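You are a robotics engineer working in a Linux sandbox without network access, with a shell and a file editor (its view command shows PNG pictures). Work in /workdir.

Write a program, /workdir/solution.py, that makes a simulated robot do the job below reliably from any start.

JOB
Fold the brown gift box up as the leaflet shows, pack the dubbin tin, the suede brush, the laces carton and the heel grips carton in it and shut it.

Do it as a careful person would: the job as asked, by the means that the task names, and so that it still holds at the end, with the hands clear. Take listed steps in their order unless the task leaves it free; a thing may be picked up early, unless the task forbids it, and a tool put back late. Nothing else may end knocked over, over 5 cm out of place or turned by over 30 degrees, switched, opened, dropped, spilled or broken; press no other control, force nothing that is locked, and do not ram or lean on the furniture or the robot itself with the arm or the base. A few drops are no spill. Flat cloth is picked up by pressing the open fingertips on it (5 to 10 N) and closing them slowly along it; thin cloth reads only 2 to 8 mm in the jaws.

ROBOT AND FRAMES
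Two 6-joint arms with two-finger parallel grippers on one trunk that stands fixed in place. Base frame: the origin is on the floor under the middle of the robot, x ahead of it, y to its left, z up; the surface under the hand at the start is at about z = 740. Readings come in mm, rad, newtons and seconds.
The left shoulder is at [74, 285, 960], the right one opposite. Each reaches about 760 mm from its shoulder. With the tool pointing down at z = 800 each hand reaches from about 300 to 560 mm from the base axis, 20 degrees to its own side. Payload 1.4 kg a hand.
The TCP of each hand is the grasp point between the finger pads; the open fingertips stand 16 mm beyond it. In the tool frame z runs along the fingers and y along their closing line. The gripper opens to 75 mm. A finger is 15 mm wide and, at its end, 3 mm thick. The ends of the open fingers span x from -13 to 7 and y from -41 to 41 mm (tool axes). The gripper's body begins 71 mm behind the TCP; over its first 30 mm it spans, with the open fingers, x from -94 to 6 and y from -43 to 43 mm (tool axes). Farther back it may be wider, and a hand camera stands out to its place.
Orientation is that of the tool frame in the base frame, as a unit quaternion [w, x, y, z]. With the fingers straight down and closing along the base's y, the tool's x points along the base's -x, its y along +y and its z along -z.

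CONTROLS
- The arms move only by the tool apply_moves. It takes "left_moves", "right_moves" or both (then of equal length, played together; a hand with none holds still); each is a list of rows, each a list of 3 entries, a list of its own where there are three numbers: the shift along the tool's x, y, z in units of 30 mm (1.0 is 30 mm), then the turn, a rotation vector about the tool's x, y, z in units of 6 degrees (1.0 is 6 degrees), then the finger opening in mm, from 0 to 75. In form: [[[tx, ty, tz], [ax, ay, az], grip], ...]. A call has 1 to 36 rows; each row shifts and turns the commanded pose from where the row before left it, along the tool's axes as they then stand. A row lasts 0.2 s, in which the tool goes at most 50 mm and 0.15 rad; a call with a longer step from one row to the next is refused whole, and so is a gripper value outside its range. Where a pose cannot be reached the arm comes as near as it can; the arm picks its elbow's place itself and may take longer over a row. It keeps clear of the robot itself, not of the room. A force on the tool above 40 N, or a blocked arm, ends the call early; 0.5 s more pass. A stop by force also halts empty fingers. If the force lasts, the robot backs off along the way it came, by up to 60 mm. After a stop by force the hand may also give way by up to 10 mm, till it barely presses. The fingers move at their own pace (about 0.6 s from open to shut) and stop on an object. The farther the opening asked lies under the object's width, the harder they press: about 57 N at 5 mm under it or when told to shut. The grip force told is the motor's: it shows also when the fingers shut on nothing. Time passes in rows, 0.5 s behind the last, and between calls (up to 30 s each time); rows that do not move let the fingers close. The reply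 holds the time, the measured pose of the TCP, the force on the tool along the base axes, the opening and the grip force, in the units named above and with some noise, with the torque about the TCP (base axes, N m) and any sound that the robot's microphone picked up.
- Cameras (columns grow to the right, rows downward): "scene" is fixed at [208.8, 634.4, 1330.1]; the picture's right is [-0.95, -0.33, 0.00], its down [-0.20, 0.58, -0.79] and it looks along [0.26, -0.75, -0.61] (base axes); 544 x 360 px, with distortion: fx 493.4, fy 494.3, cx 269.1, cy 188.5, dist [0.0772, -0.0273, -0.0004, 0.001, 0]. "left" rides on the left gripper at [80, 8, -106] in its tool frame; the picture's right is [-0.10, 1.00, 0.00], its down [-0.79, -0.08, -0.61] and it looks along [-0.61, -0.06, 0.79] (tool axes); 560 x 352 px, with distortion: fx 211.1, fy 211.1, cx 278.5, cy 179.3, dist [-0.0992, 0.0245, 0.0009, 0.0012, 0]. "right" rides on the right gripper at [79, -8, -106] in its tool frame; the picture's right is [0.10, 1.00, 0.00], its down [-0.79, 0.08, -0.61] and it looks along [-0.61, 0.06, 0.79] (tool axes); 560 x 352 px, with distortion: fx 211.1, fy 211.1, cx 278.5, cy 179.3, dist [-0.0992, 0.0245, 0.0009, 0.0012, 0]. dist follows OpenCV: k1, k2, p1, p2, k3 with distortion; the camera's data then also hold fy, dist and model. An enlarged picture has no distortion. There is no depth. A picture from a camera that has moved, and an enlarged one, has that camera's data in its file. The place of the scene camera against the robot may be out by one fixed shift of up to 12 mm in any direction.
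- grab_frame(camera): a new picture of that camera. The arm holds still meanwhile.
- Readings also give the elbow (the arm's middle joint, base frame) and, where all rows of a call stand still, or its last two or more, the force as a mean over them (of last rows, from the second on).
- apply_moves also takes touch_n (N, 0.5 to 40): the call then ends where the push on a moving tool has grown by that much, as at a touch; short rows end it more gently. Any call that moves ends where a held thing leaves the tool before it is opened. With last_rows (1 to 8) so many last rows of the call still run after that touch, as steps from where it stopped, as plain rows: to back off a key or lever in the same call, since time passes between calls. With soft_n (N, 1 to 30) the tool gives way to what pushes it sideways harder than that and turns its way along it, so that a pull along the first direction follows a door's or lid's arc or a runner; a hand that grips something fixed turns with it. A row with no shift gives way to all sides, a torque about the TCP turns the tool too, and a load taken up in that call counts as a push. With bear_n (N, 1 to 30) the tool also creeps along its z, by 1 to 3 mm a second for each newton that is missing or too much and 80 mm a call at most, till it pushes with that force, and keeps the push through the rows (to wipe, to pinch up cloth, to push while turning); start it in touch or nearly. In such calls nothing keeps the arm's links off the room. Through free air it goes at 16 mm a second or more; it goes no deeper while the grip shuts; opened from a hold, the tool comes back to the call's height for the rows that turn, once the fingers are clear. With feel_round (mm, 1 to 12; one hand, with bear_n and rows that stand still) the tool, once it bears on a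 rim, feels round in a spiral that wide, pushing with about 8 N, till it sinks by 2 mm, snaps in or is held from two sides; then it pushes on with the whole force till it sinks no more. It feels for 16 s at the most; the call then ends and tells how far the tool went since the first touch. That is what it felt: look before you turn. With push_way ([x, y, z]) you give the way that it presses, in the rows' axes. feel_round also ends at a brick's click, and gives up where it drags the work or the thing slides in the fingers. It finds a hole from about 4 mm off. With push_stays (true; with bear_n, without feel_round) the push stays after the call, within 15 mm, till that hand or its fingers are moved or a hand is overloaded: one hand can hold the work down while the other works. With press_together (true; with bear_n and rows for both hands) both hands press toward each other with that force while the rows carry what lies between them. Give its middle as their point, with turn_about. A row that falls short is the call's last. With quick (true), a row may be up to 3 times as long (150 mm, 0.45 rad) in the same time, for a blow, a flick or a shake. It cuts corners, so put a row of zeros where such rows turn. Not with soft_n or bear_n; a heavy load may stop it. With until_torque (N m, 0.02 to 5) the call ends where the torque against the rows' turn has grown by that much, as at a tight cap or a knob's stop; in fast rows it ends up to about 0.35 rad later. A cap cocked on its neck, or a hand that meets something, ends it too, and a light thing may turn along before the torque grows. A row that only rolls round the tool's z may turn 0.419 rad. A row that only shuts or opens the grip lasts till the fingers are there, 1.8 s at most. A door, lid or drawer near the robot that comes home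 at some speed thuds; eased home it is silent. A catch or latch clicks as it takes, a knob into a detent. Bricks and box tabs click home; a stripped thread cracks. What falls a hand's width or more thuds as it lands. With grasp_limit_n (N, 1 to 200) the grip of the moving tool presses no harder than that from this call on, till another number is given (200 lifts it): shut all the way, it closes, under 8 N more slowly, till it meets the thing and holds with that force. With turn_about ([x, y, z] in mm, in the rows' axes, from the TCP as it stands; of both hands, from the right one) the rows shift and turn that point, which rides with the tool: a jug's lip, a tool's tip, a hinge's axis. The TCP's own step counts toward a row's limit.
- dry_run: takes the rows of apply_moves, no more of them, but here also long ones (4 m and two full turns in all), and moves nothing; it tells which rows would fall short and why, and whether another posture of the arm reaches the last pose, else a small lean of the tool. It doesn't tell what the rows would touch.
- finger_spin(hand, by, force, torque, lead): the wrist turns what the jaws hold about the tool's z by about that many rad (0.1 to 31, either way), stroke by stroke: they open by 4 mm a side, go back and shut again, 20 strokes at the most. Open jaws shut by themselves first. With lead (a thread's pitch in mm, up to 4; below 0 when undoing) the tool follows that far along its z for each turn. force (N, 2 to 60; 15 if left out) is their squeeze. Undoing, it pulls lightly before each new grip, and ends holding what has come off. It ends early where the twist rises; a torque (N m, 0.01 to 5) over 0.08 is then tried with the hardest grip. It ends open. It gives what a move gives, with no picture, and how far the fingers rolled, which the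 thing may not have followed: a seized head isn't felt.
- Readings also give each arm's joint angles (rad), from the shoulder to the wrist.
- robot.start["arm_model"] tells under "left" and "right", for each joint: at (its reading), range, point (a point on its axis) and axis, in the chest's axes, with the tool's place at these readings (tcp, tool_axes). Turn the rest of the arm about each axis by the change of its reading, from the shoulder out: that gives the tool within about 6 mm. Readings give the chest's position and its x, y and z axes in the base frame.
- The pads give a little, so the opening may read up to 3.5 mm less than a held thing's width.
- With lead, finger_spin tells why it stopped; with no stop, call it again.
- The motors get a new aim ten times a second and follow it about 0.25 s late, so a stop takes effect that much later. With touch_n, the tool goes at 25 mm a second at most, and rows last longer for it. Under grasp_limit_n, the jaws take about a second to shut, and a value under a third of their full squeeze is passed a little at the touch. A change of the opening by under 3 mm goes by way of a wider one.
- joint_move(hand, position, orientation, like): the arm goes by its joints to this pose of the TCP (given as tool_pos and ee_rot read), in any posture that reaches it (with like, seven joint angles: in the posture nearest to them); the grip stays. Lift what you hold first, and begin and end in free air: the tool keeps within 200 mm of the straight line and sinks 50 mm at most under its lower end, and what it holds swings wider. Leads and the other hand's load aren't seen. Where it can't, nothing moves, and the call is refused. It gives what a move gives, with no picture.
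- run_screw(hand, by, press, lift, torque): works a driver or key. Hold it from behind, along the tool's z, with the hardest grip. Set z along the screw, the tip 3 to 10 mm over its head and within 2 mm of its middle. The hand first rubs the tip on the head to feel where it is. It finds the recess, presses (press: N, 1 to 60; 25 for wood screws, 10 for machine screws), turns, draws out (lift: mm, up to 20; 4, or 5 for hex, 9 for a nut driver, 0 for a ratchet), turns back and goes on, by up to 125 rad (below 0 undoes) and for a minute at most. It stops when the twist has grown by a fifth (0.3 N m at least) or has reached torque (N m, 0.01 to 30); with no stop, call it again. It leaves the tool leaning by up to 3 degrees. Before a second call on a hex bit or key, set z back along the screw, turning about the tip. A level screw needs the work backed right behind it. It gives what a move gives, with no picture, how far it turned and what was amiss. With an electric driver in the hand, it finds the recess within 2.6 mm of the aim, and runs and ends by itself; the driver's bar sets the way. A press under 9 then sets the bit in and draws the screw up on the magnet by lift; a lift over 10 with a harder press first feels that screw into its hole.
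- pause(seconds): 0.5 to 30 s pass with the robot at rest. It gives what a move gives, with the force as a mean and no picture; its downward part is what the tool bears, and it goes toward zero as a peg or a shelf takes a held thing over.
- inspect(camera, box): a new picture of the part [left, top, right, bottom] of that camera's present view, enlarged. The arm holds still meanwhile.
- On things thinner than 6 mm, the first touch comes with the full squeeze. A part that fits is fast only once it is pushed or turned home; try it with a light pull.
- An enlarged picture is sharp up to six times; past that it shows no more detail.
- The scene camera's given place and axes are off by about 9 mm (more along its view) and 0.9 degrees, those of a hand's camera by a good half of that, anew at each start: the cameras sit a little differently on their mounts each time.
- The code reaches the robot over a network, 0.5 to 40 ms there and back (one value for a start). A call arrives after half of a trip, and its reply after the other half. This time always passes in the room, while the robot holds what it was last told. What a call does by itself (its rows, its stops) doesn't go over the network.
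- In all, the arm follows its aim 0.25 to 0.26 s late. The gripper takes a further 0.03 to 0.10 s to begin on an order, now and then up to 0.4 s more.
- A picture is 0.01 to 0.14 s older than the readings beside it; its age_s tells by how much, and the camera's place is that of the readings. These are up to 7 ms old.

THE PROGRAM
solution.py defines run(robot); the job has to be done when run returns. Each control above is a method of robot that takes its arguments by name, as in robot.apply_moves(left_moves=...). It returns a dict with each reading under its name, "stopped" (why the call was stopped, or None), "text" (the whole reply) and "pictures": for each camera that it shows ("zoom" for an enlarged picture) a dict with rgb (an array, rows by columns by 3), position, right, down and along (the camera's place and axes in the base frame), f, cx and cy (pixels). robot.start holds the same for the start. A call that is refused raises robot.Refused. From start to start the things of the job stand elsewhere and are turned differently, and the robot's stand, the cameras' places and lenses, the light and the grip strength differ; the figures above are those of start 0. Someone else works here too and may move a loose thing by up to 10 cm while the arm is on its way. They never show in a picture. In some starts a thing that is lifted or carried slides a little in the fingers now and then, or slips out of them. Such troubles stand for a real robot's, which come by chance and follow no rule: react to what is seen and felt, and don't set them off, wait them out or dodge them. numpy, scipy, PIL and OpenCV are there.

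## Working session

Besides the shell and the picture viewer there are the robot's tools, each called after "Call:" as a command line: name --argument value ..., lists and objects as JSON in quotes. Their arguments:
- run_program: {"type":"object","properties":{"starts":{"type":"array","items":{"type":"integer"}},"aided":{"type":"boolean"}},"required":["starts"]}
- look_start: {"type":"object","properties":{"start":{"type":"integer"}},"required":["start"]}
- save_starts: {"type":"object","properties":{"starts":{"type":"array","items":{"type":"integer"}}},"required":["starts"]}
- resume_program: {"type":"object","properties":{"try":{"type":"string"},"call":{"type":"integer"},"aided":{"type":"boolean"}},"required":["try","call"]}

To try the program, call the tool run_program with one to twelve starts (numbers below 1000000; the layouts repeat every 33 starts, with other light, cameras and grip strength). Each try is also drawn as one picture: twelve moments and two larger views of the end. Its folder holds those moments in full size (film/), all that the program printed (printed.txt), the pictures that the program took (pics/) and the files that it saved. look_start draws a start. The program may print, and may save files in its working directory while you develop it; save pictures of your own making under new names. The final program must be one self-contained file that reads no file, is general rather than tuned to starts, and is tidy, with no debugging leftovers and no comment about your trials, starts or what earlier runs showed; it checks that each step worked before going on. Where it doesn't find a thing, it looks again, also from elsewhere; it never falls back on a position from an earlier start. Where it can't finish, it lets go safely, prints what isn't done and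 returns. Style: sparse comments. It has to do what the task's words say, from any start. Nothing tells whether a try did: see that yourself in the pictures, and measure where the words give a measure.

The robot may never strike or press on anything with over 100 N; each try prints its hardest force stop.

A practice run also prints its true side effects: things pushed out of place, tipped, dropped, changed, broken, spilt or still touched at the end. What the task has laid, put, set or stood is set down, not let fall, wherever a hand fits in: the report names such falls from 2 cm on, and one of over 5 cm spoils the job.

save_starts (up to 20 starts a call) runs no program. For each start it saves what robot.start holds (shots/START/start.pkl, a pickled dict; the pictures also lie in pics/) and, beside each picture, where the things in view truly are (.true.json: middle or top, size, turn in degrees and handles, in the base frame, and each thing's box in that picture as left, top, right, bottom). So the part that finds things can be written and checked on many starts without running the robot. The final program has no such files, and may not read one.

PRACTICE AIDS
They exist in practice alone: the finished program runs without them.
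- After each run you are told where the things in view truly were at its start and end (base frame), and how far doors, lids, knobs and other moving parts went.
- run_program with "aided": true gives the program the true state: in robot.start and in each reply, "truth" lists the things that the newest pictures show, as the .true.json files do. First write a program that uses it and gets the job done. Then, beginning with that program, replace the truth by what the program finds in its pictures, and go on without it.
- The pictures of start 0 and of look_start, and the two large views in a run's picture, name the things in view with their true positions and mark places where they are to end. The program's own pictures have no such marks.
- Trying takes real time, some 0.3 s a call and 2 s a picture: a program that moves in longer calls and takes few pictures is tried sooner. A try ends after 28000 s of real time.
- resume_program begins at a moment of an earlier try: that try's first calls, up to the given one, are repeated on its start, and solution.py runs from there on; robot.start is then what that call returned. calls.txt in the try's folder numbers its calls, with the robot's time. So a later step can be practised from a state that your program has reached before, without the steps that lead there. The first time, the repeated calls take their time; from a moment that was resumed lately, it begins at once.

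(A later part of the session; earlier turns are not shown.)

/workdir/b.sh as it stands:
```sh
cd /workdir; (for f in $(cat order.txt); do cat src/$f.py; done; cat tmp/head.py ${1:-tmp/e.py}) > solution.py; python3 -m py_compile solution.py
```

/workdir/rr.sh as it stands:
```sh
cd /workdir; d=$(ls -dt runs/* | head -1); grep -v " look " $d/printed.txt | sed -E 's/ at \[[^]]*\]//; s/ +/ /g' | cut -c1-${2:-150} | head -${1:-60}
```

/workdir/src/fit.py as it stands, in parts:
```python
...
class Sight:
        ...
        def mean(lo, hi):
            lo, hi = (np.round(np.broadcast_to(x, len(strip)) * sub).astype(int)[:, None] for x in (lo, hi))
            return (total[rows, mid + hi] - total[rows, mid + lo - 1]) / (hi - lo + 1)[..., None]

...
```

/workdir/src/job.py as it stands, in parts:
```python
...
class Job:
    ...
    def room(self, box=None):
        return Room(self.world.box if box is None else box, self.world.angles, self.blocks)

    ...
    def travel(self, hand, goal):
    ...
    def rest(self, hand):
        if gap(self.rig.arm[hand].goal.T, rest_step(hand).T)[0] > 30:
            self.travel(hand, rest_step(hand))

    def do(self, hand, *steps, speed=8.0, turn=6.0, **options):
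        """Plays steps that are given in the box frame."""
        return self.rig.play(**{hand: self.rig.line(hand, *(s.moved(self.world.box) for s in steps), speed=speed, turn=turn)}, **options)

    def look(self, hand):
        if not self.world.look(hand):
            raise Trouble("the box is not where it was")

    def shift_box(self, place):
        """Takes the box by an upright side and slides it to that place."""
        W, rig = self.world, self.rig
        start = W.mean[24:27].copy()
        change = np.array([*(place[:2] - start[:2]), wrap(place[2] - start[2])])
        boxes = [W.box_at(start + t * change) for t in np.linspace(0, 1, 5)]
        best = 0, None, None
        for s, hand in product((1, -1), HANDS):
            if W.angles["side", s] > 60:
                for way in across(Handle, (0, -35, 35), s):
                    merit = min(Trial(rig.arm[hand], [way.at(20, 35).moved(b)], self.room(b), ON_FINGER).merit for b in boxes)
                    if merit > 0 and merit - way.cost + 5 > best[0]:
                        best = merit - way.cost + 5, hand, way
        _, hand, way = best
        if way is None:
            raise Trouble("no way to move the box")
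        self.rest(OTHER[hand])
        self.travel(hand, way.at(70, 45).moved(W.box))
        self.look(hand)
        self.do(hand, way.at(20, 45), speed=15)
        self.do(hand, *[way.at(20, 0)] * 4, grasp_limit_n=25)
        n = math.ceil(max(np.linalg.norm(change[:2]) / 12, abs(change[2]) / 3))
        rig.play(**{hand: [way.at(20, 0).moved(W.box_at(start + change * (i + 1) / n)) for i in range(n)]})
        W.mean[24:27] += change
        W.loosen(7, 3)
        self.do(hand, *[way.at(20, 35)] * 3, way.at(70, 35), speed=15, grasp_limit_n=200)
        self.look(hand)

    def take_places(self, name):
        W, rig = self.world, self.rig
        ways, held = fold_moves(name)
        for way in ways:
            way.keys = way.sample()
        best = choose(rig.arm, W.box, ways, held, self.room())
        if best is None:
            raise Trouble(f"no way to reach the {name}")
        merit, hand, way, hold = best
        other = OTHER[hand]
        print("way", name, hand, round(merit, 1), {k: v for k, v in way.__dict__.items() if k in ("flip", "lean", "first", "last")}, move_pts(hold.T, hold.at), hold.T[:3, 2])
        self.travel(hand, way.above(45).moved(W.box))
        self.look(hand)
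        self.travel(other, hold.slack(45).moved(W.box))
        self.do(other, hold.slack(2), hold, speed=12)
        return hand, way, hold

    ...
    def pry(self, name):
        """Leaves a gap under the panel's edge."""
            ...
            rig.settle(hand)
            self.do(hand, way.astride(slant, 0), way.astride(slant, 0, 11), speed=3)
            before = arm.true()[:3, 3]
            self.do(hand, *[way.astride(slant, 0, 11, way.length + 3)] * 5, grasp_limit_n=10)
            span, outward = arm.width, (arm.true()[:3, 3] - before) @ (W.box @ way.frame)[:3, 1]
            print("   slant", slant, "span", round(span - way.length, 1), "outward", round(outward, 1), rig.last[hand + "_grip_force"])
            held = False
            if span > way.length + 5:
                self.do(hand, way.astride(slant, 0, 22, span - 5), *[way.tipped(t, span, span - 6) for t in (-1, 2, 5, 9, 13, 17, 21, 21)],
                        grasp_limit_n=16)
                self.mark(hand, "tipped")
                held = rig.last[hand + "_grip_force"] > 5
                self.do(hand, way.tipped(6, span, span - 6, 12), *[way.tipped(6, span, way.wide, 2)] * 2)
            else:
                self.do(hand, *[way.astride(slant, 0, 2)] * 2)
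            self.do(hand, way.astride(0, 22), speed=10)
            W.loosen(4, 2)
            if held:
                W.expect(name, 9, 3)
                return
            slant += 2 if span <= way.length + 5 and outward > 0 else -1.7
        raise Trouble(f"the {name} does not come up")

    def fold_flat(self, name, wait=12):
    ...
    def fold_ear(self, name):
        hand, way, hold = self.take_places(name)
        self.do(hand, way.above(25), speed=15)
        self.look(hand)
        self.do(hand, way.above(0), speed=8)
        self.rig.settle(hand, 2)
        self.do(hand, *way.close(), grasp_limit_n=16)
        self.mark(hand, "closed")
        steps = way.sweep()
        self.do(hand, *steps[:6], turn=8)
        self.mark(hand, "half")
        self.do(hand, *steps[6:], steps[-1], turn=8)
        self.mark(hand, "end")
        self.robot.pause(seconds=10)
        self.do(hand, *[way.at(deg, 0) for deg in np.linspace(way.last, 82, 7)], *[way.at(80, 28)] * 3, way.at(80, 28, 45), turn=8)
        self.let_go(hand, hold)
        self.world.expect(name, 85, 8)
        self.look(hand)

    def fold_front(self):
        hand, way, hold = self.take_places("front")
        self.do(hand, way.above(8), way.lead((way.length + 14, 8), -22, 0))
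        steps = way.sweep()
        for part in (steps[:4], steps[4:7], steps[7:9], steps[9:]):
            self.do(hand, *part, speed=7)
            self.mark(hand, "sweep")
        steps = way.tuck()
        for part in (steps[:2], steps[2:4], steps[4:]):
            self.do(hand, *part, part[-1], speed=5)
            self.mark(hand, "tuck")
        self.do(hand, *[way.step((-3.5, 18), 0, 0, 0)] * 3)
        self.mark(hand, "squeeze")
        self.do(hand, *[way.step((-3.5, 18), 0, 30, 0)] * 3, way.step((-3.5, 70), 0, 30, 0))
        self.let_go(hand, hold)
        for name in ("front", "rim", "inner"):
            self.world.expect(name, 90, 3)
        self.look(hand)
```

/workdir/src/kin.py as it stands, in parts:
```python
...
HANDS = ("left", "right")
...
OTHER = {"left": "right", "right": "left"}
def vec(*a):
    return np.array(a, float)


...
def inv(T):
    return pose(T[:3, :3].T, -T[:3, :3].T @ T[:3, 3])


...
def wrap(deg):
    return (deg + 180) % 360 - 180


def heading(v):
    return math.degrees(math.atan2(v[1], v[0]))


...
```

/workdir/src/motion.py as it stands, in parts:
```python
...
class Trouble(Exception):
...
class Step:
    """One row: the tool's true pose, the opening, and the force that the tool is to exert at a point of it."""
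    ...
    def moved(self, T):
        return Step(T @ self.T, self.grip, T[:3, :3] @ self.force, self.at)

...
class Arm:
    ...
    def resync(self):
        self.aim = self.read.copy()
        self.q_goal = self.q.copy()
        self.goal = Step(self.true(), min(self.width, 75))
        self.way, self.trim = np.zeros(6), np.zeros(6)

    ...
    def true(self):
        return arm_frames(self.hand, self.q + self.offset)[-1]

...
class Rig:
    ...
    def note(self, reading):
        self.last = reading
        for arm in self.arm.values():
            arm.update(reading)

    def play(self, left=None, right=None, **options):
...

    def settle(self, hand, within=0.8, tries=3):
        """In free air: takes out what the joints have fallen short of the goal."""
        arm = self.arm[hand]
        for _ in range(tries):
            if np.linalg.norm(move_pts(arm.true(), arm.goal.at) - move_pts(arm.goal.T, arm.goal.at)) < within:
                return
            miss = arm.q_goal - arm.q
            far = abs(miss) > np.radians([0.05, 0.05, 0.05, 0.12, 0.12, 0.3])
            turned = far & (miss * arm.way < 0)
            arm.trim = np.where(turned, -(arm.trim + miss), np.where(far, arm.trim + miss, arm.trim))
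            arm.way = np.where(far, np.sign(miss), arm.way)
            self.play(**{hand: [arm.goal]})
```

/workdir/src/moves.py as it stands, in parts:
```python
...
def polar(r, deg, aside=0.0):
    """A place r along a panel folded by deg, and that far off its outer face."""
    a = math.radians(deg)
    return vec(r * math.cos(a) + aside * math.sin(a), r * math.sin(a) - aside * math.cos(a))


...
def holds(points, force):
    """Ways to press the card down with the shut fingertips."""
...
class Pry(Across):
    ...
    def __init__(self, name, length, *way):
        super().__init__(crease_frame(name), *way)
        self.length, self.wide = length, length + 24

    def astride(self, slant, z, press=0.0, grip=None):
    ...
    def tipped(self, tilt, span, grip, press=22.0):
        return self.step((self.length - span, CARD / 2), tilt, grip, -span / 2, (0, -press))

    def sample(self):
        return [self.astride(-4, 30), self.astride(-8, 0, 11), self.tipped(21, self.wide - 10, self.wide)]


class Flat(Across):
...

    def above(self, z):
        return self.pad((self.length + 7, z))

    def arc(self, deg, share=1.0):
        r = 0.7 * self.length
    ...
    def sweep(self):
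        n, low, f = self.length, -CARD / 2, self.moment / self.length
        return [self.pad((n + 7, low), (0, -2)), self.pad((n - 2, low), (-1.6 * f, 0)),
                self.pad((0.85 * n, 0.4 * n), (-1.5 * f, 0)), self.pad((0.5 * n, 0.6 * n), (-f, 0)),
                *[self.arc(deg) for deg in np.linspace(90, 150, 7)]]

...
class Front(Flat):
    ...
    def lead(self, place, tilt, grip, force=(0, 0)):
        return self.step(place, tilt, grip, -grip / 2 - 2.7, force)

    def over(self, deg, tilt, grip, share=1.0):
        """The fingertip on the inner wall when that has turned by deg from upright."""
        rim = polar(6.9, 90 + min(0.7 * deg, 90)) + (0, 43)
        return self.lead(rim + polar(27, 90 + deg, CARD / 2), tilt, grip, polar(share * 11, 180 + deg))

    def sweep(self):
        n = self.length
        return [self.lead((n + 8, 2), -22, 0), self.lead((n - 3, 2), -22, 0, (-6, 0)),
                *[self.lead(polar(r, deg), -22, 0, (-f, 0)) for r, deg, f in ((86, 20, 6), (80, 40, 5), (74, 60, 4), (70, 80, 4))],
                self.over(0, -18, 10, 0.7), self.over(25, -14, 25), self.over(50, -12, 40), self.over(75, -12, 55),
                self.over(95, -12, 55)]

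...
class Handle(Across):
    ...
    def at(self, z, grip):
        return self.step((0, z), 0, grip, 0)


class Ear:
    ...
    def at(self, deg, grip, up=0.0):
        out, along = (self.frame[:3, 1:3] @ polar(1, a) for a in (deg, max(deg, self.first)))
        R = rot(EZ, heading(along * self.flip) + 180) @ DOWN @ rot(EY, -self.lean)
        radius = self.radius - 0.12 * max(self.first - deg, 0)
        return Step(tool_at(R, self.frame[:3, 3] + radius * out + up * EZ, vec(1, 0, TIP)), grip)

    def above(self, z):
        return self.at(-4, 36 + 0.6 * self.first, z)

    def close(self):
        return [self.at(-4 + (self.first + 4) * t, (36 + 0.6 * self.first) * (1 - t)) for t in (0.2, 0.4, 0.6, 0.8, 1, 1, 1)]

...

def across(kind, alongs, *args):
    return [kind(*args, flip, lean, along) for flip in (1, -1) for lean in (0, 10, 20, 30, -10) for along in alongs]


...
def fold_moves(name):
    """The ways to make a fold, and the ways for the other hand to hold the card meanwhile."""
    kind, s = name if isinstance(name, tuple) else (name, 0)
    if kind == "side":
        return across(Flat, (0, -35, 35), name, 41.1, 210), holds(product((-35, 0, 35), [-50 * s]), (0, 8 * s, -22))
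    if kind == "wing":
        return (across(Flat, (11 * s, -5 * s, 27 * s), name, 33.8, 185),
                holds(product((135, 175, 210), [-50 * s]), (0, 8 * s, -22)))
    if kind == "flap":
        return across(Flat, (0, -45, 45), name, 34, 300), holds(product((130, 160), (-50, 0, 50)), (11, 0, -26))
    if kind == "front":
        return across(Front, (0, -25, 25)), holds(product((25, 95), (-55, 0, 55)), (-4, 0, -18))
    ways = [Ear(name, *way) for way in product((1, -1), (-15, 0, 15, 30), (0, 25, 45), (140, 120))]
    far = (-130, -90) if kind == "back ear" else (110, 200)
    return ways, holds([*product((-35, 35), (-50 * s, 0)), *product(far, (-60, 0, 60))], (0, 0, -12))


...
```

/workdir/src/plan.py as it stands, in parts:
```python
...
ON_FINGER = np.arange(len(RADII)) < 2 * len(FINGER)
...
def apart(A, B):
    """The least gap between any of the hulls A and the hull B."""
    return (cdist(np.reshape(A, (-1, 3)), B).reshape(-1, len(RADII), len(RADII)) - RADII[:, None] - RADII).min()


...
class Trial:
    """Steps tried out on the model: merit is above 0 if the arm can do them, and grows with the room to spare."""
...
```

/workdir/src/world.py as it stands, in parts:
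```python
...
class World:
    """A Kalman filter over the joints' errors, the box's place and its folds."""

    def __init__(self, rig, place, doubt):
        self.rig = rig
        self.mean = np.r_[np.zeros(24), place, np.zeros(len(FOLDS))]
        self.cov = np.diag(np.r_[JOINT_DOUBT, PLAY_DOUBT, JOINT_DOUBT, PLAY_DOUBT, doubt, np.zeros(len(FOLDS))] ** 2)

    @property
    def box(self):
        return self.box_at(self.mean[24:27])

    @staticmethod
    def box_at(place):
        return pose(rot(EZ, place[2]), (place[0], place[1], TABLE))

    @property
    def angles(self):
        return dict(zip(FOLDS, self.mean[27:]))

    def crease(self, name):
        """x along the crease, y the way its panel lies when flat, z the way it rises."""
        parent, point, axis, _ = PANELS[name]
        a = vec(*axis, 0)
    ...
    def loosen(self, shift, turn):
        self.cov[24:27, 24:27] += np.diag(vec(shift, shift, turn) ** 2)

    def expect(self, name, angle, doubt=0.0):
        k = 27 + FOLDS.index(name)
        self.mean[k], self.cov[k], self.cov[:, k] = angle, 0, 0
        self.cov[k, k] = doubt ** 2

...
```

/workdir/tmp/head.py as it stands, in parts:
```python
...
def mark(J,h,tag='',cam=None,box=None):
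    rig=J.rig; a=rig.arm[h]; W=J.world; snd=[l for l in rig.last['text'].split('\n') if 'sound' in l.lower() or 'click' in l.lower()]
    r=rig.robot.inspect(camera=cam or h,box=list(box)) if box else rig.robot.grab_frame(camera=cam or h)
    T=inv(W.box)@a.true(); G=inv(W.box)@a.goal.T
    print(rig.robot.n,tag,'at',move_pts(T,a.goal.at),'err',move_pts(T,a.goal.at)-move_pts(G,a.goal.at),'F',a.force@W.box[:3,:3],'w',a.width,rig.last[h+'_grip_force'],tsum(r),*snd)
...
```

Call:
resume_program --try "037_start4" --call 70 --aided true

```text
start 4: the program ran to its end; ended at 301 s after 82 calls; force stops 0; side effects: none; picture: runs/042_start4/film.png
truly, at the start (base frame, mm): brown gift box middle [369.0, -44.0, 741.0], turned -91.0 degrees; dubbin tin middle [432.0, 230.0, 751.0], turned 20.0 degrees; brown gift box inside top [370.0, -44.0, 743.0], turned -91.0 degrees; suede brush middle [327.0, 188.0, 753.0], turned 8.0 degrees; laces carton middle [494.0, -262.0, 749.0], turned 38.0 degrees; heel grips carton middle [277.0, -295.0, 749.0], turned 24.0 degrees; brown gift box right front ear middle [275.0, -165.0, 741.0], turned to -0.0 degrees (shut 90.0, open 0.0); brown gift box right side middle [366.0, -168.0, 741.0], turned to 0.0 degrees (shut 90.0, open 0.0); brown gift box front wall middle [279.0, -43.0, 741.0], turned to -0.0 degrees (shut 90.0, open 0.0); brown gift box wall top middle [255.0, -42.0, 741.0], turned to -0.0 degrees (shut 90.0, open 0.0); brown gift box inner wall middle [230.0, -41.0, 741.0], turned to 0.0 degrees (shut 90.0, open 0.0); brown gift box left front ear middle [280.0, 80.0, 741.0], turned to -0.0 degrees (shut 90.0, open 0.0); brown gift box right back ear middle [455.0, -169.0, 741.0], turned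 to 0.0 degrees (shut 90.0, open 0.0); brown gift box left side middle [371.0, 79.0, 741.0], turned to 0.0 degrees (shut 90.0, open 0.0); brown gift box back wall middle [458.0, -46.0, 741.0], turned to -0.0 degrees (shut 90.0, open 0.0); brown gift box left back ear middle [460.0, 77.0, 741.0], turned to 0.0 degrees (shut 90.0, open 0.0)
truly, at the end (base frame, mm): brown gift box middle [368.0, -38.0, 742.0], turned -94.0 degrees; dubbin tin middle [432.0, 230.0, 751.0], turned 20.0 degrees; brown gift box inside top [370.0, -38.0, 743.0], turned -94.0 degrees; suede brush middle [327.0, 188.0, 753.0], turned 8.0 degrees; heel grips carton middle [277.0, -295.0, 749.0], turned 24.0 degrees; brown gift box left back ear middle [440.0, 36.0, 765.0], turned to 83.6 degrees (shut 90.0, open 0.0); brown gift box right front ear middle [295.0, -114.0, 769.0], turned to 81.4 degrees (shut 90.0, open 0.0); brown gift box right side middle [361.0, -144.0, 763.0], turned to 76.8 degrees (shut 90.0, open 0.0); brown gift box left side middle [375.0, 65.0, 763.0], turned to 85.8 degrees (shut 90.0, open 0.0); brown gift box back wall middle [457.0, -44.0, 742.0], turned to -0.0 degrees (shut 90.0, open 0.0); brown gift box front wall middle [279.0, -32.0, 742.0], turned to 0.3 degrees (shut 90.0, open 0.0); brown gift box right back ear middle [429.0, -125.0, 768.0], turned to 83.9 degrees (shut 90.0, open 0.0); brown gift box wall top middle [254.0, -31.0, 742.0], turned to -0.1 degrees (shut 90.0, open 0.0); brown gift box left lid wing middle [551.0, 63.0, 742.0], turned to 0.0 degrees (shut 90.0, open 0.0); brown gift box inner wall middle [230.0, -29.0, 742.0], turned to 0.1 degrees (shut 90.0, open 0.0); brown gift box left front ear middle [306.0, 42.0, 765.0], turned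 to 84.6 degrees (shut 90.0, open 0.0)
truly, parts that move: brown gift box right front ear turns from 90 (shut) to 0 (open) degrees: -0 at the start, -3 to 137.3 on the way, 81.4 at the end; brown gift box right side turns from 90 (shut) to 0 (open) degrees: 0 at the start, 0 to 88.6 on the way, 76.8 at the end; brown gift box front wall turns from 90 (shut) to 0 (open) degrees: -0 at the start, -0 to 0.3 on the way, 0.3 at the end; brown gift box wall top turns from 90 (shut) to 0 (open) degrees: -0 at the start, -0.1 to -0 on the way, -0.1 at the end; brown gift box inner wall turns from 90 (shut) to 0 (open) degrees: 0 at the start, 0 to 0.1 on the way, 0.1 at the end; brown gift box left front ear turns from 90 (shut) to 0 (open) degrees: -0 at the start, -8.3 to 142.9 on the way, 84.6 at the end; brown gift box right back ear turns from 90 (shut) to 0 (open) degrees: 0 at the start, -2.9 to 141.3 on the way, 83.9 at the end; brown gift box left side turns from 90 (shut) to 0 (open) degrees: 0 at the start, 0 to 92 on the way, 85.8 at the end
x[372, -32, 741]y-2t0 Lfe=85 Rs=76 Rbe=-3 Ls=86 Rfe=-3
way ('front ear', -1) right 6.7 {'flip': -1, 'lean': 15, 'first': 45, 'last': 140} [-35.  50.   3.] [-0.  -0.3 -1. ]
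94 look right True q=0.36 n=146 box[372, -32, 741]y-2t0 Rfe=-3 Rs=76 Rbe=-3 Lfe=85
98 look right True q=0.35 n=116 box[372, -36, 741]y-2t0 Lfe=85 Rfe=-3 Ls=86 Rs=76 Lbe=-8 Rbe=-3
103 closed at [-102.7  -88.3   22.9] err [-12.7 -11.4  -1.6] F [-4.2 -3.6  2.4] w 36.5 0.7 box[372, -36, 741]y-2t0 Rfe=11 Lfe=85 Ls=86 Rs=80 Lbe=-8 Rbe=-3
105 half at [-68.6 -66.6  23.6] err [-0.6 -0.2 -1.5] F [-6.  -3.5  2.4] w 5.0 0.1 box[372, -36, 741]y-2t0 Rfe=79 Lfe=85 Ls=86 Rs=84 Lbe=-8 Rbe=-3
107 end at [-37.9 -79.8  22.5] err [-1.7 -0.5 -2. ] F [-3.6 -3.4  2.3] w 3.1 20.5 box[369, -38, 742]y-4t0 Rfe=136 Lfe=85 Rs=83 Ls=86 Rbe=-3 Lbe=-8
111 look right True q=0.43 n=200 box[369, -39, 741]y-4t0 Rfe=82 Lfe=85 Ls=86 Rs=84 Lbe=-8 Rbe=-3
way ('back ear', -1) right 7.2 {'flip': -1, 'lean': 0, 'first': 0, 'last': 140} [-130.   60.    3.] [-0.2 -0.2 -1. ]
113 look right True q=0.48 n=157 box[369, -39, 741]y-4t0 Rbe=-3 Lfe=85 Ls=86 Rs=84 Rfe=82
117 look right True q=0.48 n=148 box[369, -39, 742]y-4t0 Rbe=-3 Lfe=85 Rs=84 Ls=86
122 closed at [  89.8 -102.6   27.6] err [-5.9  0.   4.6] F [-9.4 -4.4  1.5] w 7.1 0.0 box[369, -39, 742]y-4t0 Rbe=-3 Lfe=85 Rs=84 Ls=86
124 half at [ 82.7 -79.4  29.4] err [-4.9  2.2  5.3] F [7.3 5.3 2. ] w 2.3 20.1 box[368, -40, 741]y-4t0 Rbe=42 Lfe=85 Rs=88 Ls=85
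126 end at [ 41.1 -82.   28.9] err [1.  0.4 4.9] F [3.2 4.3 2.3] w 2.3 20.7 box[368, -40, 741]y-4t0 Rbe=140 Rs=88 Lfe=85 Rfe=81 Ls=85
130 look right True q=0.45 n=282 box[368, -40, 741]y-4t0 Rbe=84 Lfe=85 Rs=85 Rfe=81 Ls=86
way ('back ear', 1) left 5.6 {'flip': -1, 'lean': 0, 'first': 0, 'last': 140} [-35. -50.   3.] [ 0.2  0.2 -1. ]
133 look left True q=0.48 n=157 box[368, -40, 741]y-4t0 Lbe=-8 Ls=86 Lfe=85 Rbe=84 Rs=85
137 look left True q=0.46 n=152 box[368, -40, 741]y-5t0 Rfe=81 Lbe=-8 Rs=78 Ls=86 Rbe=84
143 closed at [ 84.3 107.1  24.5] err [-11.4   4.5   1.6] F [-9.6  4.6  0.4] w 8.0 0.2 box[369, -40, 741]y-5t0 Lbe=-8 Rfe=81 Rs=78 Ls=86 Rbe=84
145 half at [81.  88.1 26. ] err [-6.6  6.5  2. ] F [ 3.9 -2.3 -1.4] w 2.7 13.1 box[369, -39, 741]y-4t0 Lbe=42 Rfe=81 Rs=77 Ls=90 Rbe=84
147 end at [46.9 90.8 22.8] err [ 6.9  8.4 -1.2] F [ 8.2 -3.2 -2.2] w 2.7 14.8 box[369, -39, 741]y-4t0 Lbe=140 Rfe=81 Ls=92 Rs=77 Rbe=84 Lfe=85
151 look left True q=0.40 n=279 box[368, -38, 742]y-4t0 Lbe=84 Rfe=81 Rs=77 Ls=86 Rbe=84
CKPT ears call 152
```

```bash
cd /workdir && sh rr.sh 30 170
```

```text
resumed sides 70
way ('front ear', 1) left 6.7 {'flip': -1, 'lean': 15, 'first': 45, 'last': 140} [ 35. -50. 3.] [ 0. 0.3 -1. ]
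83 closed err [-15.5 10. 0.9] F [-6.4 4.7 0.6] w 33.4 0.8 box[371, -35, 741]y-2t0 Lfe=10 Rs=76 Ls=85 Rfe=-3 Lbe=-8
85 half err [ 2.7 -10.9 5.1] F [-5.8 1.4 1.9] w 2.1 33.1 box[373, -34, 741]y-3t0 Lfe=85 Rs=76 Rbe=-3 Ls=87 Rfe=-3
87 end err [14.5 -7.2 5.7] F [-1.9 2.7 1.8] w 2.9 15.8 box[372, -33, 741]y-3t0 Lfe=142 Ls=85 Rs=76 Lbe=-8 Rfe=-3
way ('front ear', -1) right 6.7 {'flip': -1, 'lean': 15, 'first': 45, 'last': 140} [-35. 50. 3.] [-0. -0.3 -1. ]
103 closed err [-12.7 -11.4 -1.6] F [-4.2 -3.6 2.4] w 36.5 0.7 box[372, -36, 741]y-2t0 Rfe=11 Lfe=85 Ls=86 Rs=80 Lbe=-8 Rbe=-3
105 half err [-0.6 -0.2 -1.5] F [-6. -3.5 2.4] w 5.0 0.1 box[372, -36, 741]y-2t0 Rfe=79 Lfe=85 Ls=86 Rs=84 Lbe=-8 Rbe=-3
107 end err [-1.7 -0.5 -2. ] F [-3.6 -3.4 2.3] w 3.1 20.5 box[369, -38, 742]y-4t0 Rfe=136 Lfe=85 Rs=83 Ls=86 Rbe=-3 Lbe=-8
way ('back ear', -1) right 7.2 {'flip': -1, 'lean': 0, 'first': 0, 'last': 140} [-130. 60. 3.] [-0.2 -0.2 -1. ]
122 closed err [-5.9 0. 4.6] F [-9.4 -4.4 1.5] w 7.1 0.0 box[369, -39, 742]y-4t0 Rbe=-3 Lfe=85 Rs=84 Ls=86
124 half err [-4.9 2.2 5.3] F [7.3 5.3 2. ] w 2.3 20.1 box[368, -40, 741]y-4t0 Rbe=42 Lfe=85 Rs=88 Ls=85
126 end err [1. 0.4 4.9] F [3.2 4.3 2.3] w 2.3 20.7 box[368, -40, 741]y-4t0 Rbe=140 Rs=88 Lfe=85 Rfe=81 Ls=85
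way ('back ear', 1) left 5.6 {'flip': -1, 'lean': 0, 'first': 0, 'last': 140} [-35. -50. 3.] [ 0.2 0.2 -1. ]
143 closed err [-11.4 4.5 1.6] F [-9.6 4.6 0.4] w 8.0 0.2 box[369, -40, 741]y-5t0 Lbe=-8 Rfe=81 Rs=78 Ls=86 Rbe=84
145 half err [-6.6 6.5 2. ] F [ 3.9 -2.3 -1.4] w 2.7 13.1 box[369, -39, 741]y-4t0 Lbe=42 Rfe=81 Rs=77 Ls=90 Rbe=84
147 end err [ 6.9 8.4 -1.2] F [ 8.2 -3.2 -2.2] w 2.7 14.8 box[369, -39, 741]y-4t0 Lbe=140 Rfe=81 Ls=92 Rs=77 Rbe=84 Lfe=85
CKPT ears call 152
```

```bash
cd /workdir
python3 - <<'E'
p='src/job.py'; s=open(p).read()
a=s.index('    def shift_box('); b=s.index('    def take_places(')
s=s[:a]+'''    def shift_box(self, place):
        """Takes the box by an upright side and slides it to that place, with new holds as needed."""
        W, rig = self.world, self.rig
        for _ in range(7):
            path = box_path(W.place, place)
            if np.linalg.norm(W.place[:2] - place[:2]) < 12 and abs(wrap(W.place[2] - place[2])) < 4:
                return
            boxes = [W.box_at(p) for p in path]
            rooms = [self.room(b) for b in boxes]
            best = 0, None
            for s, hand in product((1, -1), HANDS):
                for way in across(Handle, (0, -30, 30), s) if W.angles["side", s] > 60 else ():
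                    merits = [Trial(rig.arm[hand], [way.at(z, 40).moved(W.box) for z in (20, 70)], rooms[0], ON_FINGER).merit]
                    while merits[-1] > 0 and len(merits) <= len(boxes):
                        k = len(merits) - 1
                        merits.append(Trial(rig.arm[hand], [way.at(z, 40).moved(boxes[k]) for z in (20, 70)], rooms[k], ON_FINGER).merit)
                    good = [m for m in merits if m > 0]
                    if len(good) > 2 and 6 * len(good) + min(good) - way.cost > best[0]:
                        best = 6 * len(good) + min(good) - way.cost, (hand, way, path[len(good) - 2])
            if best[1] is None:
                break
            hand, way, end = best[1]
            print("shift", hand, way.frame[:3, 3], way.flip, way.lean, end)
            self.rest(OTHER[hand])
            self.travel(hand, way.at(70, 40).moved(W.box))
            self.look(hand)
            self.do(hand, way.at(20, 40), speed=15)
            rig.settle(hand, 3)
            rig.grip(hand, 0, 25)
            rig.play(**{hand: [way.at(20, 0).moved(W.box_at(p)) for p in box_path(W.place, end, 3)]})
            rig.settle(hand, 3)
            W.moved_to(inv(way.at(20, 0).T), rig.arm[hand].true())
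            rig.grip(hand, 40, 200)
            self.do(hand, way.at(70, 40), speed=15)
            self.look(hand)
        raise Trouble("the box does not get to its place")

'''+s[b:]
s=s.replace('''        self.do(hand, *way.close(), grasp_limit_n=16)
        self.mark(hand, "closed")
        steps = way.sweep()
        self.do(hand, *steps[:6], turn=8)
        self.mark(hand, "half")
        self.do(hand, *steps[6:], steps[-1], turn=8)
        self.mark(hand, "end")
''','''        self.do(hand, *way.close(), grasp_limit_n=200)
        self.do(hand, *way.sweep(), way.sweep()[-1], turn=8, grasp_limit_n=25)
        self.mark(hand, "end")
''')
open(p,'w').write(s)
p='src/moves.py'; s=open(p).read()
s=s.replace('''        return [self.at(-4 + (self.first + 4) * t, (36 + 0.6 * self.first) * (1 - t)) for t in (0.2, 0.4, 0.6, 0.8, 1, 1, 1)]''','''        return [self.at(-4 + (self.first + 4) * t, 6 + (30 + 0.6 * self.first) * (1 - t)) for t in (0.2, 0.4, 0.6, 0.8, 1)]''')
s=s.replace('''def across(kind''','''def box_path(start, end, step=10.0):
    """Places of the box on its way, turning about the blank's middle, at most step degrees or 3 steps in mm apart."""
    turn = (end[2] - start[2] + 200) % 360 - 200
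    a, b = (vec(*p[:2]) + polar(55, p[2]) for p in (start, end))
    n = math.ceil(max(abs(turn), np.linalg.norm(b - a) / 3, 1) / step)
    return [vec(*(a + t * (b - a) - polar(55, start[2] + t * turn)), wrap(start[2] + t * turn)) for t in np.linspace(0, 1, n + 1)]


def across(kind''')
open(p,'w').write(s)
p='src/world.py'; s=open(p).read()
s=s.replace('''    @property
    def box(self):
        return self.box_at(self.mean[24:27])
''','''    @property
    def place(self):
        return self.mean[24:27].copy()

    @property
    def box(self):
        return self.box_at(self.place)
''')
s=s.replace('''    def expect(self''','''    def moved_to(self, box_in_tool, tool):
        box = tool @ box_in_tool
        self.mean[24:27] = box[0, 3], box[1, 3], heading(box[:3, 0])
        self.loosen(9, 4)

    def expect(self''')
open(p,'w').write(s)
p='src/motion.py'; s=open(p).read()
s=s.replace('''    def settle(self''','''    def grip(self, hand, width, limit):
        arm = self.arm[hand]
        arm.goal = Step(arm.goal.T, width, arm.goal.force, arm.goal.at)
        self.note(self.robot.apply_moves(**{hand + "_moves": [[[0, 0, 0], [0, 0, 0], float(width)]]}, grasp_limit_n=limit))
        if self.last["stopped"]:
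            arm.resync()

    def settle(self''')
open(p,'w').write(s)
E
cat > tmp/e.py <<'E'
def sides(J):
    for s in(-1,1): J.fold_flat(('side',s))
def ears(J):
    for n in(('front ear',1),('front ear',-1),('back ear',-1),('back ear',1)): J.fold_ear(n)
def turn(J): J.shift_box(vec(390,-10,-90))
STAGES=[('start',truth_start),('sides',sides),('ears',ears),('turn',turn)]
E
sh b.sh
```

```text
(no output)
```

Call:
resume_program --try "042_start4" --call 152 --aided true

```text
start 4: the program ran to its end; ended at 326 s after 16 calls; force stops 0; side effects: none; picture: runs/043_start4/film.png
truly, at the start (base frame, mm): brown gift box middle [369.0, -44.0, 741.0], turned -91.0 degrees; dubbin tin middle [432.0, 230.0, 751.0], turned 20.0 degrees; brown gift box inside top [370.0, -44.0, 743.0], turned -91.0 degrees; suede brush middle [327.0, 188.0, 753.0], turned 8.0 degrees; laces carton middle [494.0, -262.0, 749.0], turned 38.0 degrees; heel grips carton middle [277.0, -295.0, 749.0], turned 24.0 degrees; brown gift box right front ear middle [275.0, -165.0, 741.0], turned to -0.0 degrees (shut 90.0, open 0.0); brown gift box right side middle [366.0, -168.0, 741.0], turned to 0.0 degrees (shut 90.0, open 0.0); brown gift box front wall middle [279.0, -43.0, 741.0], turned to -0.0 degrees (shut 90.0, open 0.0); brown gift box wall top middle [255.0, -42.0, 741.0], turned to -0.0 degrees (shut 90.0, open 0.0); brown gift box inner wall middle [230.0, -41.0, 741.0], turned to 0.0 degrees (shut 90.0, open 0.0); brown gift box left front ear middle [280.0, 80.0, 741.0], turned to -0.0 degrees (shut 90.0, open 0.0); brown gift box right back ear middle [455.0, -169.0, 741.0], turned to 0.0 degrees (shut 90.0, open 0.0); brown gift box left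 side middle [371.0, 79.0, 741.0], turned to 0.0 degrees (shut 90.0, open 0.0); brown gift box back wall middle [458.0, -46.0, 741.0], turned to -0.0 degrees (shut 90.0, open 0.0); brown gift box left back ear middle [460.0, 77.0, 741.0], turned to 0.0 degrees (shut 90.0, open 0.0)
truly, at the end (base frame, mm): brown gift box middle [392.0, 0.0, 742.0], turned -179.0 degrees; dubbin tin middle [432.0, 230.0, 751.0], turned 20.0 degrees; brown gift box inside top [392.0, -2.0, 743.0], turned -179.0 degrees; suede brush middle [327.0, 188.0, 753.0], turned 8.0 degrees; laces carton middle [449.0, -316.0, 749.0], turned 74.0 degrees; heel grips carton middle [277.0, -295.0, 749.0], turned 24.0 degrees; brown gift box left side middle [495.0, 1.0, 763.0], turned to 85.9 degrees (shut 90.0, open 0.0); brown gift box left front ear middle [468.0, 68.0, 765.0], turned to 84.6 degrees (shut 90.0, open 0.0); brown gift box left back ear middle [472.0, -66.0, 765.0], turned to 83.6 degrees (shut 90.0, open 0.0); brown gift box front wall middle [391.0, 89.0, 742.0], turned to 0.3 degrees (shut 90.0, open 0.0); brown gift box back wall middle [393.0, -89.0, 742.0], turned to -0.0 degrees (shut 90.0, open 0.0); brown gift box wall top middle [391.0, 114.0, 742.0], turned to -0.1 degrees (shut 90.0, open 0.0); brown gift box inner wall middle [391.0, 139.0, 742.0], turned to 0.1 degrees (shut 90.0, open 0.0); brown gift box left lid wing middle [507.0, -174.0, 742.0], turned to 0.0 degrees (shut 90.0, open 0.0); brown gift box right front ear middle [311.0, 67.0, 769.0], turned to 81.2 degrees (shut 90.0, open 0.0); brown gift box right back ear middle [310.0, -68.0, 768.0], turned to 83.8 degrees (shut 90.0, open 0.0)
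truly, parts that move: brown gift box right front ear turns from 90 (shut) to 0 (open) degrees: -0 at the start, -3 to 137.3 on the way, 81.2 at the end; brown gift box right side turns from 90 (shut) to 0 (open) degrees: 0 at the start, 0 to 88.6 on the way, 76.8 at the end; brown gift box front wall turns from 90 (shut) to 0 (open) degrees: -0 at the start, -0 to 0.3 on the way, 0.3 at the end; brown gift box wall top turns from 90 (shut) to 0 (open) degrees: -0 at the start, -0.1 to -0 on the way, -0.1 at the end; brown gift box inner wall turns from 90 (shut) to 0 (open) degrees: 0 at the start, 0 to 0.1 on the way, 0.1 at the end; brown gift box left front ear turns from 90 (shut) to 0 (open) degrees: -0 at the start, -8.3 to 142.9 on the way, 84.6 at the end; brown gift box right back ear turns from 90 (shut) to 0 (open) degrees: 0 at the start, -2.9 to 141.3 on the way, 83.8 at the end; brown gift box left side turns from 90 (shut) to 0 (open) degrees: 0 at the start, 0 to 92 on the way, 85.9 at the end
resumed ears 152
shift left [  0.  101.5   1.5] 1 20 [390. -10. -90.]
155 look left True q=0.40 n=168 box[368, -38, 742]y-4t0 Ls=86 Lbe=84 Lfe=85 Rfe=81 Rbe=84
167 look left True q=0.35 n=166 box[392, 0, 742]y-89t0 Ls=86 Lbe=84 Lfe=85 Rfe=81 Rbe=84
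CKPT turn call 168
```

```bash
cd /workdir && python3 - <<'E'
p='src/job.py'; s=open(p).read()
s=s.replace('''                W.expect(name, 9, 3)''','''                W.expect("rim" if name == "front" else name, 9, 3)''')
s=s.replace('''        hand, way, hold = self.take_places("front")
        self.do(hand, way.above(8), way.lead((way.length + 14, 8), -22, 0))
''','''        hand, way, hold = self.take_places("front")
        self.do(hand, way.above(15), speed=15)
        self.look(hand)
        self.do(hand, way.above(6), speed=5)
        self.rig.settle(hand)
''')
open(p,'w').write(s)
p='src/moves.py'; s=open(p).read()
s=s.replace('''    def over(self, deg''','''    def above(self, z):
        return self.lead((self.length + 10, z), -22, 0)

    def over(self, deg''')
s=s.replace("holds(product((25, 95), (-55, 0, 55)), (-4, 0, -18))","holds(product((15, 45), (-50, 0, 50)), (-4, 0, -24))")
open(p,'w').write(s)
E
cat >> tmp/e.py <<'E'
STAGES+=[('pry',lambda J:J.pry('front')),('front',lambda J:J.fold_front())]
E
sh b.sh
```

```text
(no output)
```

Call:
resume_program --try "043_start4" --call 168 --aided true

```text
start 4: the program ran to its end; ended at 384 s after 45 calls; force stops 0; side effects: none; picture: runs/044_start4/film.png
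truly, at the start (base frame, mm): brown gift box middle [369.0, -44.0, 741.0], turned -91.0 degrees; dubbin tin middle [432.0, 230.0, 751.0], turned 20.0 degrees; brown gift box inside top [370.0, -44.0, 743.0], turned -91.0 degrees; suede brush middle [327.0, 188.0, 753.0], turned 8.0 degrees; laces carton middle [494.0, -262.0, 749.0], turned 38.0 degrees; heel grips carton middle [277.0, -295.0, 749.0], turned 24.0 degrees; brown gift box right front ear middle [275.0, -165.0, 741.0], turned to -0.0 degrees (shut 90.0, open 0.0); brown gift box right side middle [366.0, -168.0, 741.0], turned to 0.0 degrees (shut 90.0, open 0.0); brown gift box front wall middle [279.0, -43.0, 741.0], turned to -0.0 degrees (shut 90.0, open 0.0); brown gift box wall top middle [255.0, -42.0, 741.0], turned to -0.0 degrees (shut 90.0, open 0.0); brown gift box inner wall middle [230.0, -41.0, 741.0], turned to 0.0 degrees (shut 90.0, open 0.0); brown gift box left front ear middle [280.0, 80.0, 741.0], turned to -0.0 degrees (shut 90.0, open 0.0); brown gift box right back ear middle [455.0, -169.0, 741.0], turned to 0.0 degrees (shut 90.0, open 0.0); brown gift box left side middle [371.0, 79.0, 741.0], turned to 0.0 degrees (shut 90.0, open 0.0); brown gift box back wall middle [458.0, -46.0, 741.0], turned to -0.0 degrees (shut 90.0, open 0.0); brown gift box left back ear middle [460.0, 77.0, 741.0], turned to 0.0 degrees (shut 90.0, open 0.0)
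truly, at the end (base frame, mm): brown gift box middle [391.0, 2.0, 742.0], turned -179.0 degrees; dubbin tin middle [432.0, 230.0, 751.0], turned 20.0 degrees; brown gift box inside top [391.0, 0.0, 743.0], turned -179.0 degrees; suede brush middle [327.0, 188.0, 753.0], turned 8.0 degrees; heel grips carton middle [277.0, -295.0, 749.0], turned 24.0 degrees; brown gift box left front ear middle [466.0, 70.0, 765.0], turned to 84.5 degrees (shut 90.0, open 0.0); brown gift box back wall middle [393.0, -88.0, 742.0], turned to 0.0 degrees (shut 90.0, open 0.0); brown gift box front wall middle [390.0, 91.0, 741.0], turned to -0.0 degrees (shut 90.0, open 0.0); brown gift box right back ear middle [309.0, -66.0, 768.0], turned to 83.7 degrees (shut 90.0, open 0.0); brown gift box wall top middle [390.0, 116.0, 742.0], turned to 0.6 degrees (shut 90.0, open 0.0); brown gift box left back ear middle [471.0, -64.0, 765.0], turned to 83.4 degrees (shut 90.0, open 0.0); brown gift box inner wall middle [389.0, 140.0, 742.0], turned to -0.7 degrees (shut 90.0, open 0.0); brown gift box right front ear middle [310.0, 69.0, 769.0], turned to 81.1 degrees (shut 90.0, open 0.0); brown gift box right side middle [285.0, 0.0, 763.0], turned to 76.8 degrees (shut 90.0, open 0.0); brown gift box left side middle [494.0, 3.0, 763.0], turned to 85.8 degrees (shut 90.0, open 0.0); brown gift box lid middle [394.0, -172.0, 742.0], turned to -0.0 degrees (shut 90.0, open 0.0)
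truly, parts that move: brown gift box right front ear turns from 90 (shut) to 0 (open) degrees: -0 at the start, -0 to 81.4 on the way, 81.1 at the end; brown gift box right side turns from 90 (shut) to 0 (open) degrees: 0 at the start, 0 to 76.8 on the way, 76.8 at the end; brown gift box front wall turns from 90 (shut) to 0 (open) degrees: -0 at the start, -0.2 to 0.3 on the way, -0 at the end; brown gift box wall top turns from 90 (shut) to 0 (open) degrees: -0 at the start, -0.1 to 15.7 on the way, 0.6 at the end; brown gift box inner wall turns from 90 (shut) to 0 (open) degrees: 0 at the start, -0.7 to 14.1 on the way, -0.7 at the end; brown gift box left front ear turns from 90 (shut) to 0 (open) degrees: -0 at the start, -0 to 84.6 on the way, 84.5 at the end; brown gift box right back ear turns from 90 (shut) to 0 (open) degrees: 0 at the start, 0 to 83.9 on the way, 83.7 at the end; brown gift box left side turns from 90 (shut) to 0 (open) degrees: 0 at the start, 0 to 90.5 on the way, 85.8 at the end
resumed turn 168
pry front (9.5, 'left') 1 0
170 look left True q=0.39 n=152 box[392, 0, 742]y-89t0 Lfe=85 Rfe=81 Ls=86 Rs=77 Lbe=84
172 look left True q=0.34 n=125 box[392, 0, 742]y-89t0 Lfe=85 Rfe=81 Ls=86 Rs=77 Lbe=84
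   slant -2.5 span 10.2 outward 4.3 6.4
180 tipped at [-101.5   33.3    3.3] err [-1.2  8.3  0.3] F [-4.4 -2.7 22.9] w 51.4 8.3 box[393, 2, 741]y-89t0 iw=14 wt=16 Lfe=84 Rfe=81 Ls=86 Rs=77 Lbe=84
CKPT pry call 183
way front left 9.2 {'flip': 1, 'lean': 0} [45.  0.  3.] [-0.4  0.4 -0.8]
185 look left True q=0.40 n=202 box[391, 0, 742]y-89t0 wt=2 Lfe=84 Rfe=81 Ls=86 Rs=77
189 look left False q=0.29 n=192 box[391, 1, 741]y-89t0 wt=2 Rbe=84 Lbe=83 Rs=77 Ls=86 Lfe=84
195 sweep at [-105.1   21.6   59.6] err [23.7 -3.4  6.7] F [-1.  -1.6 -4.6] w 0.0 37.0 box[391, 1, 741]y-89t0 wt=1 Rbe=84 iw=-1 Lbe=83 Lfe=84 Rs=77 Rfe=81
197 sweep at [-31.2  24.5  93.6] err [37.8 -0.5 15.2] F [-4.4 -9.4  0.5] w 9.9 0.0 box[391, 1, 741]y-89t0 Rbe=84 Lbe=83 Lfe=84 Rs=77 Ls=86 wt=1 Rfe=81
199 sweep at [-21.   19.1  54. ] err [ 22.9  -5.9 -14.7] F [-4.9 -8.5 -0.2] w 39.9 0.1 box[391, 1, 741]y-89t0 Lfe=84 Rbe=84 Lbe=83 wt=1 Rfe=81 Ls=86 iw=-1 Rs=77
201 sweep at [-56.   17.7   7.2] err [-21.9  -7.3 -39.2] F [1.5 0.5 2.6] w 55.4 0.1 box[391, 1, 741]y-89t0 wt=1 iw=-1 Lfe=84 Rbe=84 Lbe=83 Rfe=81 Rs=77
203 tuck at [-59.1  13.6   4.9] err [-23.6 -11.4 -29.5] F [-5.1 -8.   2.8] w 34.2 0.4 box[391, 1, 741]y-89t0 wt=1 iw=-1 Lfe=84 Rbe=84 Lbe=83 Rfe=81 Rs=77
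205 tuck at [-55.2  17.9   5.4] err [-11.3  -7.1 -17.8] F [-5.7 -9.7  2.1] w 25.8 0.1 box[391, 1, 741]y-89t0 wt=1 Lfe=84 iw=-1 Rbe=84 Lbe=83 Rfe=81 Rs=77 Ls=86
207 tuck at [-59.9  24.6  16.5] err [-3.2 -0.4 -1.3] F [-4.4 -5.8  2.1] w 13.7 0.1 box[391, 1, 741]y-89t0 Lfe=84 wt=1 Rbe=84 iw=-1 Lbe=83 Rfe=81 Ls=86 Rs=77
209 squeeze at [-67.6  23.9  17.4] err [-3.6 -1.1 -2.1] F [ 4.5  8.2 -2.2] w 0.0 16.1 box[391, 1, 741]y-89t0 Lfe=84 wt=1 Rbe=84 iw=-1 Lbe=83 Rfe=81 Ls=86 Rs=77
212 look left False q=0.32 n=202 box[391, 2, 742]y-89t0 Lfe=84 Rbe=84 wt=1 Lbe=83 iw=-1 Rfe=81 Ls=86 Rs=77
CKPT front call 213
```

```bash
cd /workdir && sh rr.sh 30 200
```

```text
resumed turn 168
pry front (9.5, 'left') 1 0
 slant -2.5 span 10.2 outward 4.3 6.4
180 tipped err [-1.2 8.3 0.3] F [-4.4 -2.7 22.9] w 51.4 8.3 box[393, 2, 741]y-89t0 iw=14 wt=16 Lfe=84 Rfe=81 Ls=86 Rs=77 Lbe=84
CKPT pry call 183
way front left 9.2 {'flip': 1, 'lean': 0} [45. 0. 3.] [-0.4 0.4 -0.8]
195 sweep err [23.7 -3.4 6.7] F [-1. -1.6 -4.6] w 0.0 37.0 box[391, 1, 741]y-89t0 wt=1 Rbe=84 iw=-1 Lbe=83 Lfe=84 Rs=77 Rfe=81
197 sweep err [37.8 -0.5 15.2] F [-4.4 -9.4 0.5] w 9.9 0.0 box[391, 1, 741]y-89t0 Rbe=84 Lbe=83 Lfe=84 Rs=77 Ls=86 wt=1 Rfe=81
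199 sweep err [ 22.9 -5.9 -14.7] F [-4.9 -8.5 -0.2] w 39.9 0.1 box[391, 1, 741]y-89t0 Lfe=84 Rbe=84 Lbe=83 wt=1 Rfe=81 Ls=86 iw=-1 Rs=77
201 sweep err [-21.9 -7.3 -39.2] F [1.5 0.5 2.6] w 55.4 0.1 box[391, 1, 741]y-89t0 wt=1 iw=-1 Lfe=84 Rbe=84 Lbe=83 Rfe=81 Rs=77
203 tuck err [-23.6 -11.4 -29.5] F [-5.1 -8. 2.8] w 34.2 0.4 box[391, 1, 741]y-89t0 wt=1 iw=-1 Lfe=84 Rbe=84 Lbe=83 Rfe=81 Rs=77
205 tuck err [-11.3 -7.1 -17.8] F [-5.7 -9.7 2.1] w 25.8 0.1 box[391, 1, 741]y-89t0 wt=1 Lfe=84 iw=-1 Rbe=84 Lbe=83 Rfe=81 Rs=77 Ls=86
207 tuck err [-3.2 -0.4 -1.3] F [-4.4 -5.8 2.1] w 13.7 0.1 box[391, 1, 741]y-89t0 Lfe=84 wt=1 Rbe=84 iw=-1 Lbe=83 Rfe=81 Ls=86 Rs=77
209 squeeze err [-3.6 -1.1 -2.1] F [ 4.5 8.2 -2.2] w 0.0 16.1 box[391, 1, 741]y-89t0 Lfe=84 wt=1 Rbe=84 iw=-1 Lbe=83 Rfe=81 Ls=86 Rs=77
CKPT front call 213
```

```bash
cd /workdir && python3 - <<'E'
p='src/job.py'; s=open(p).read()
s=s.replace('''for t in (-1, 2, 5, 9, 13, 17, 21, 21)]''','''for t in (-1, 2, *range(5, way.tilt + 1, 4), way.tilt)]''')
s=s.replace('''                W.expect("rim" if name == "front" else name, 9, 3)''','''                for crease in ("rim", "inner") if name == "front" else (name,):
                    W.expect(crease, 9, 3)''')
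open(p,'w').write(s)
p='src/moves.py'; s=open(p).read()
s=s.replace('''        self.length, self.wide = length, length + 24
''','''        self.length, self.wide, self.tilt = length, length + 24, 37 if name == "rim" else 21
''').replace("self.tipped(21, self.wide - 10","self.tipped(self.tilt, self.wide - 10")
open(p,'w').write(s)
E
sh b.sh
```

```text
(no output)
```

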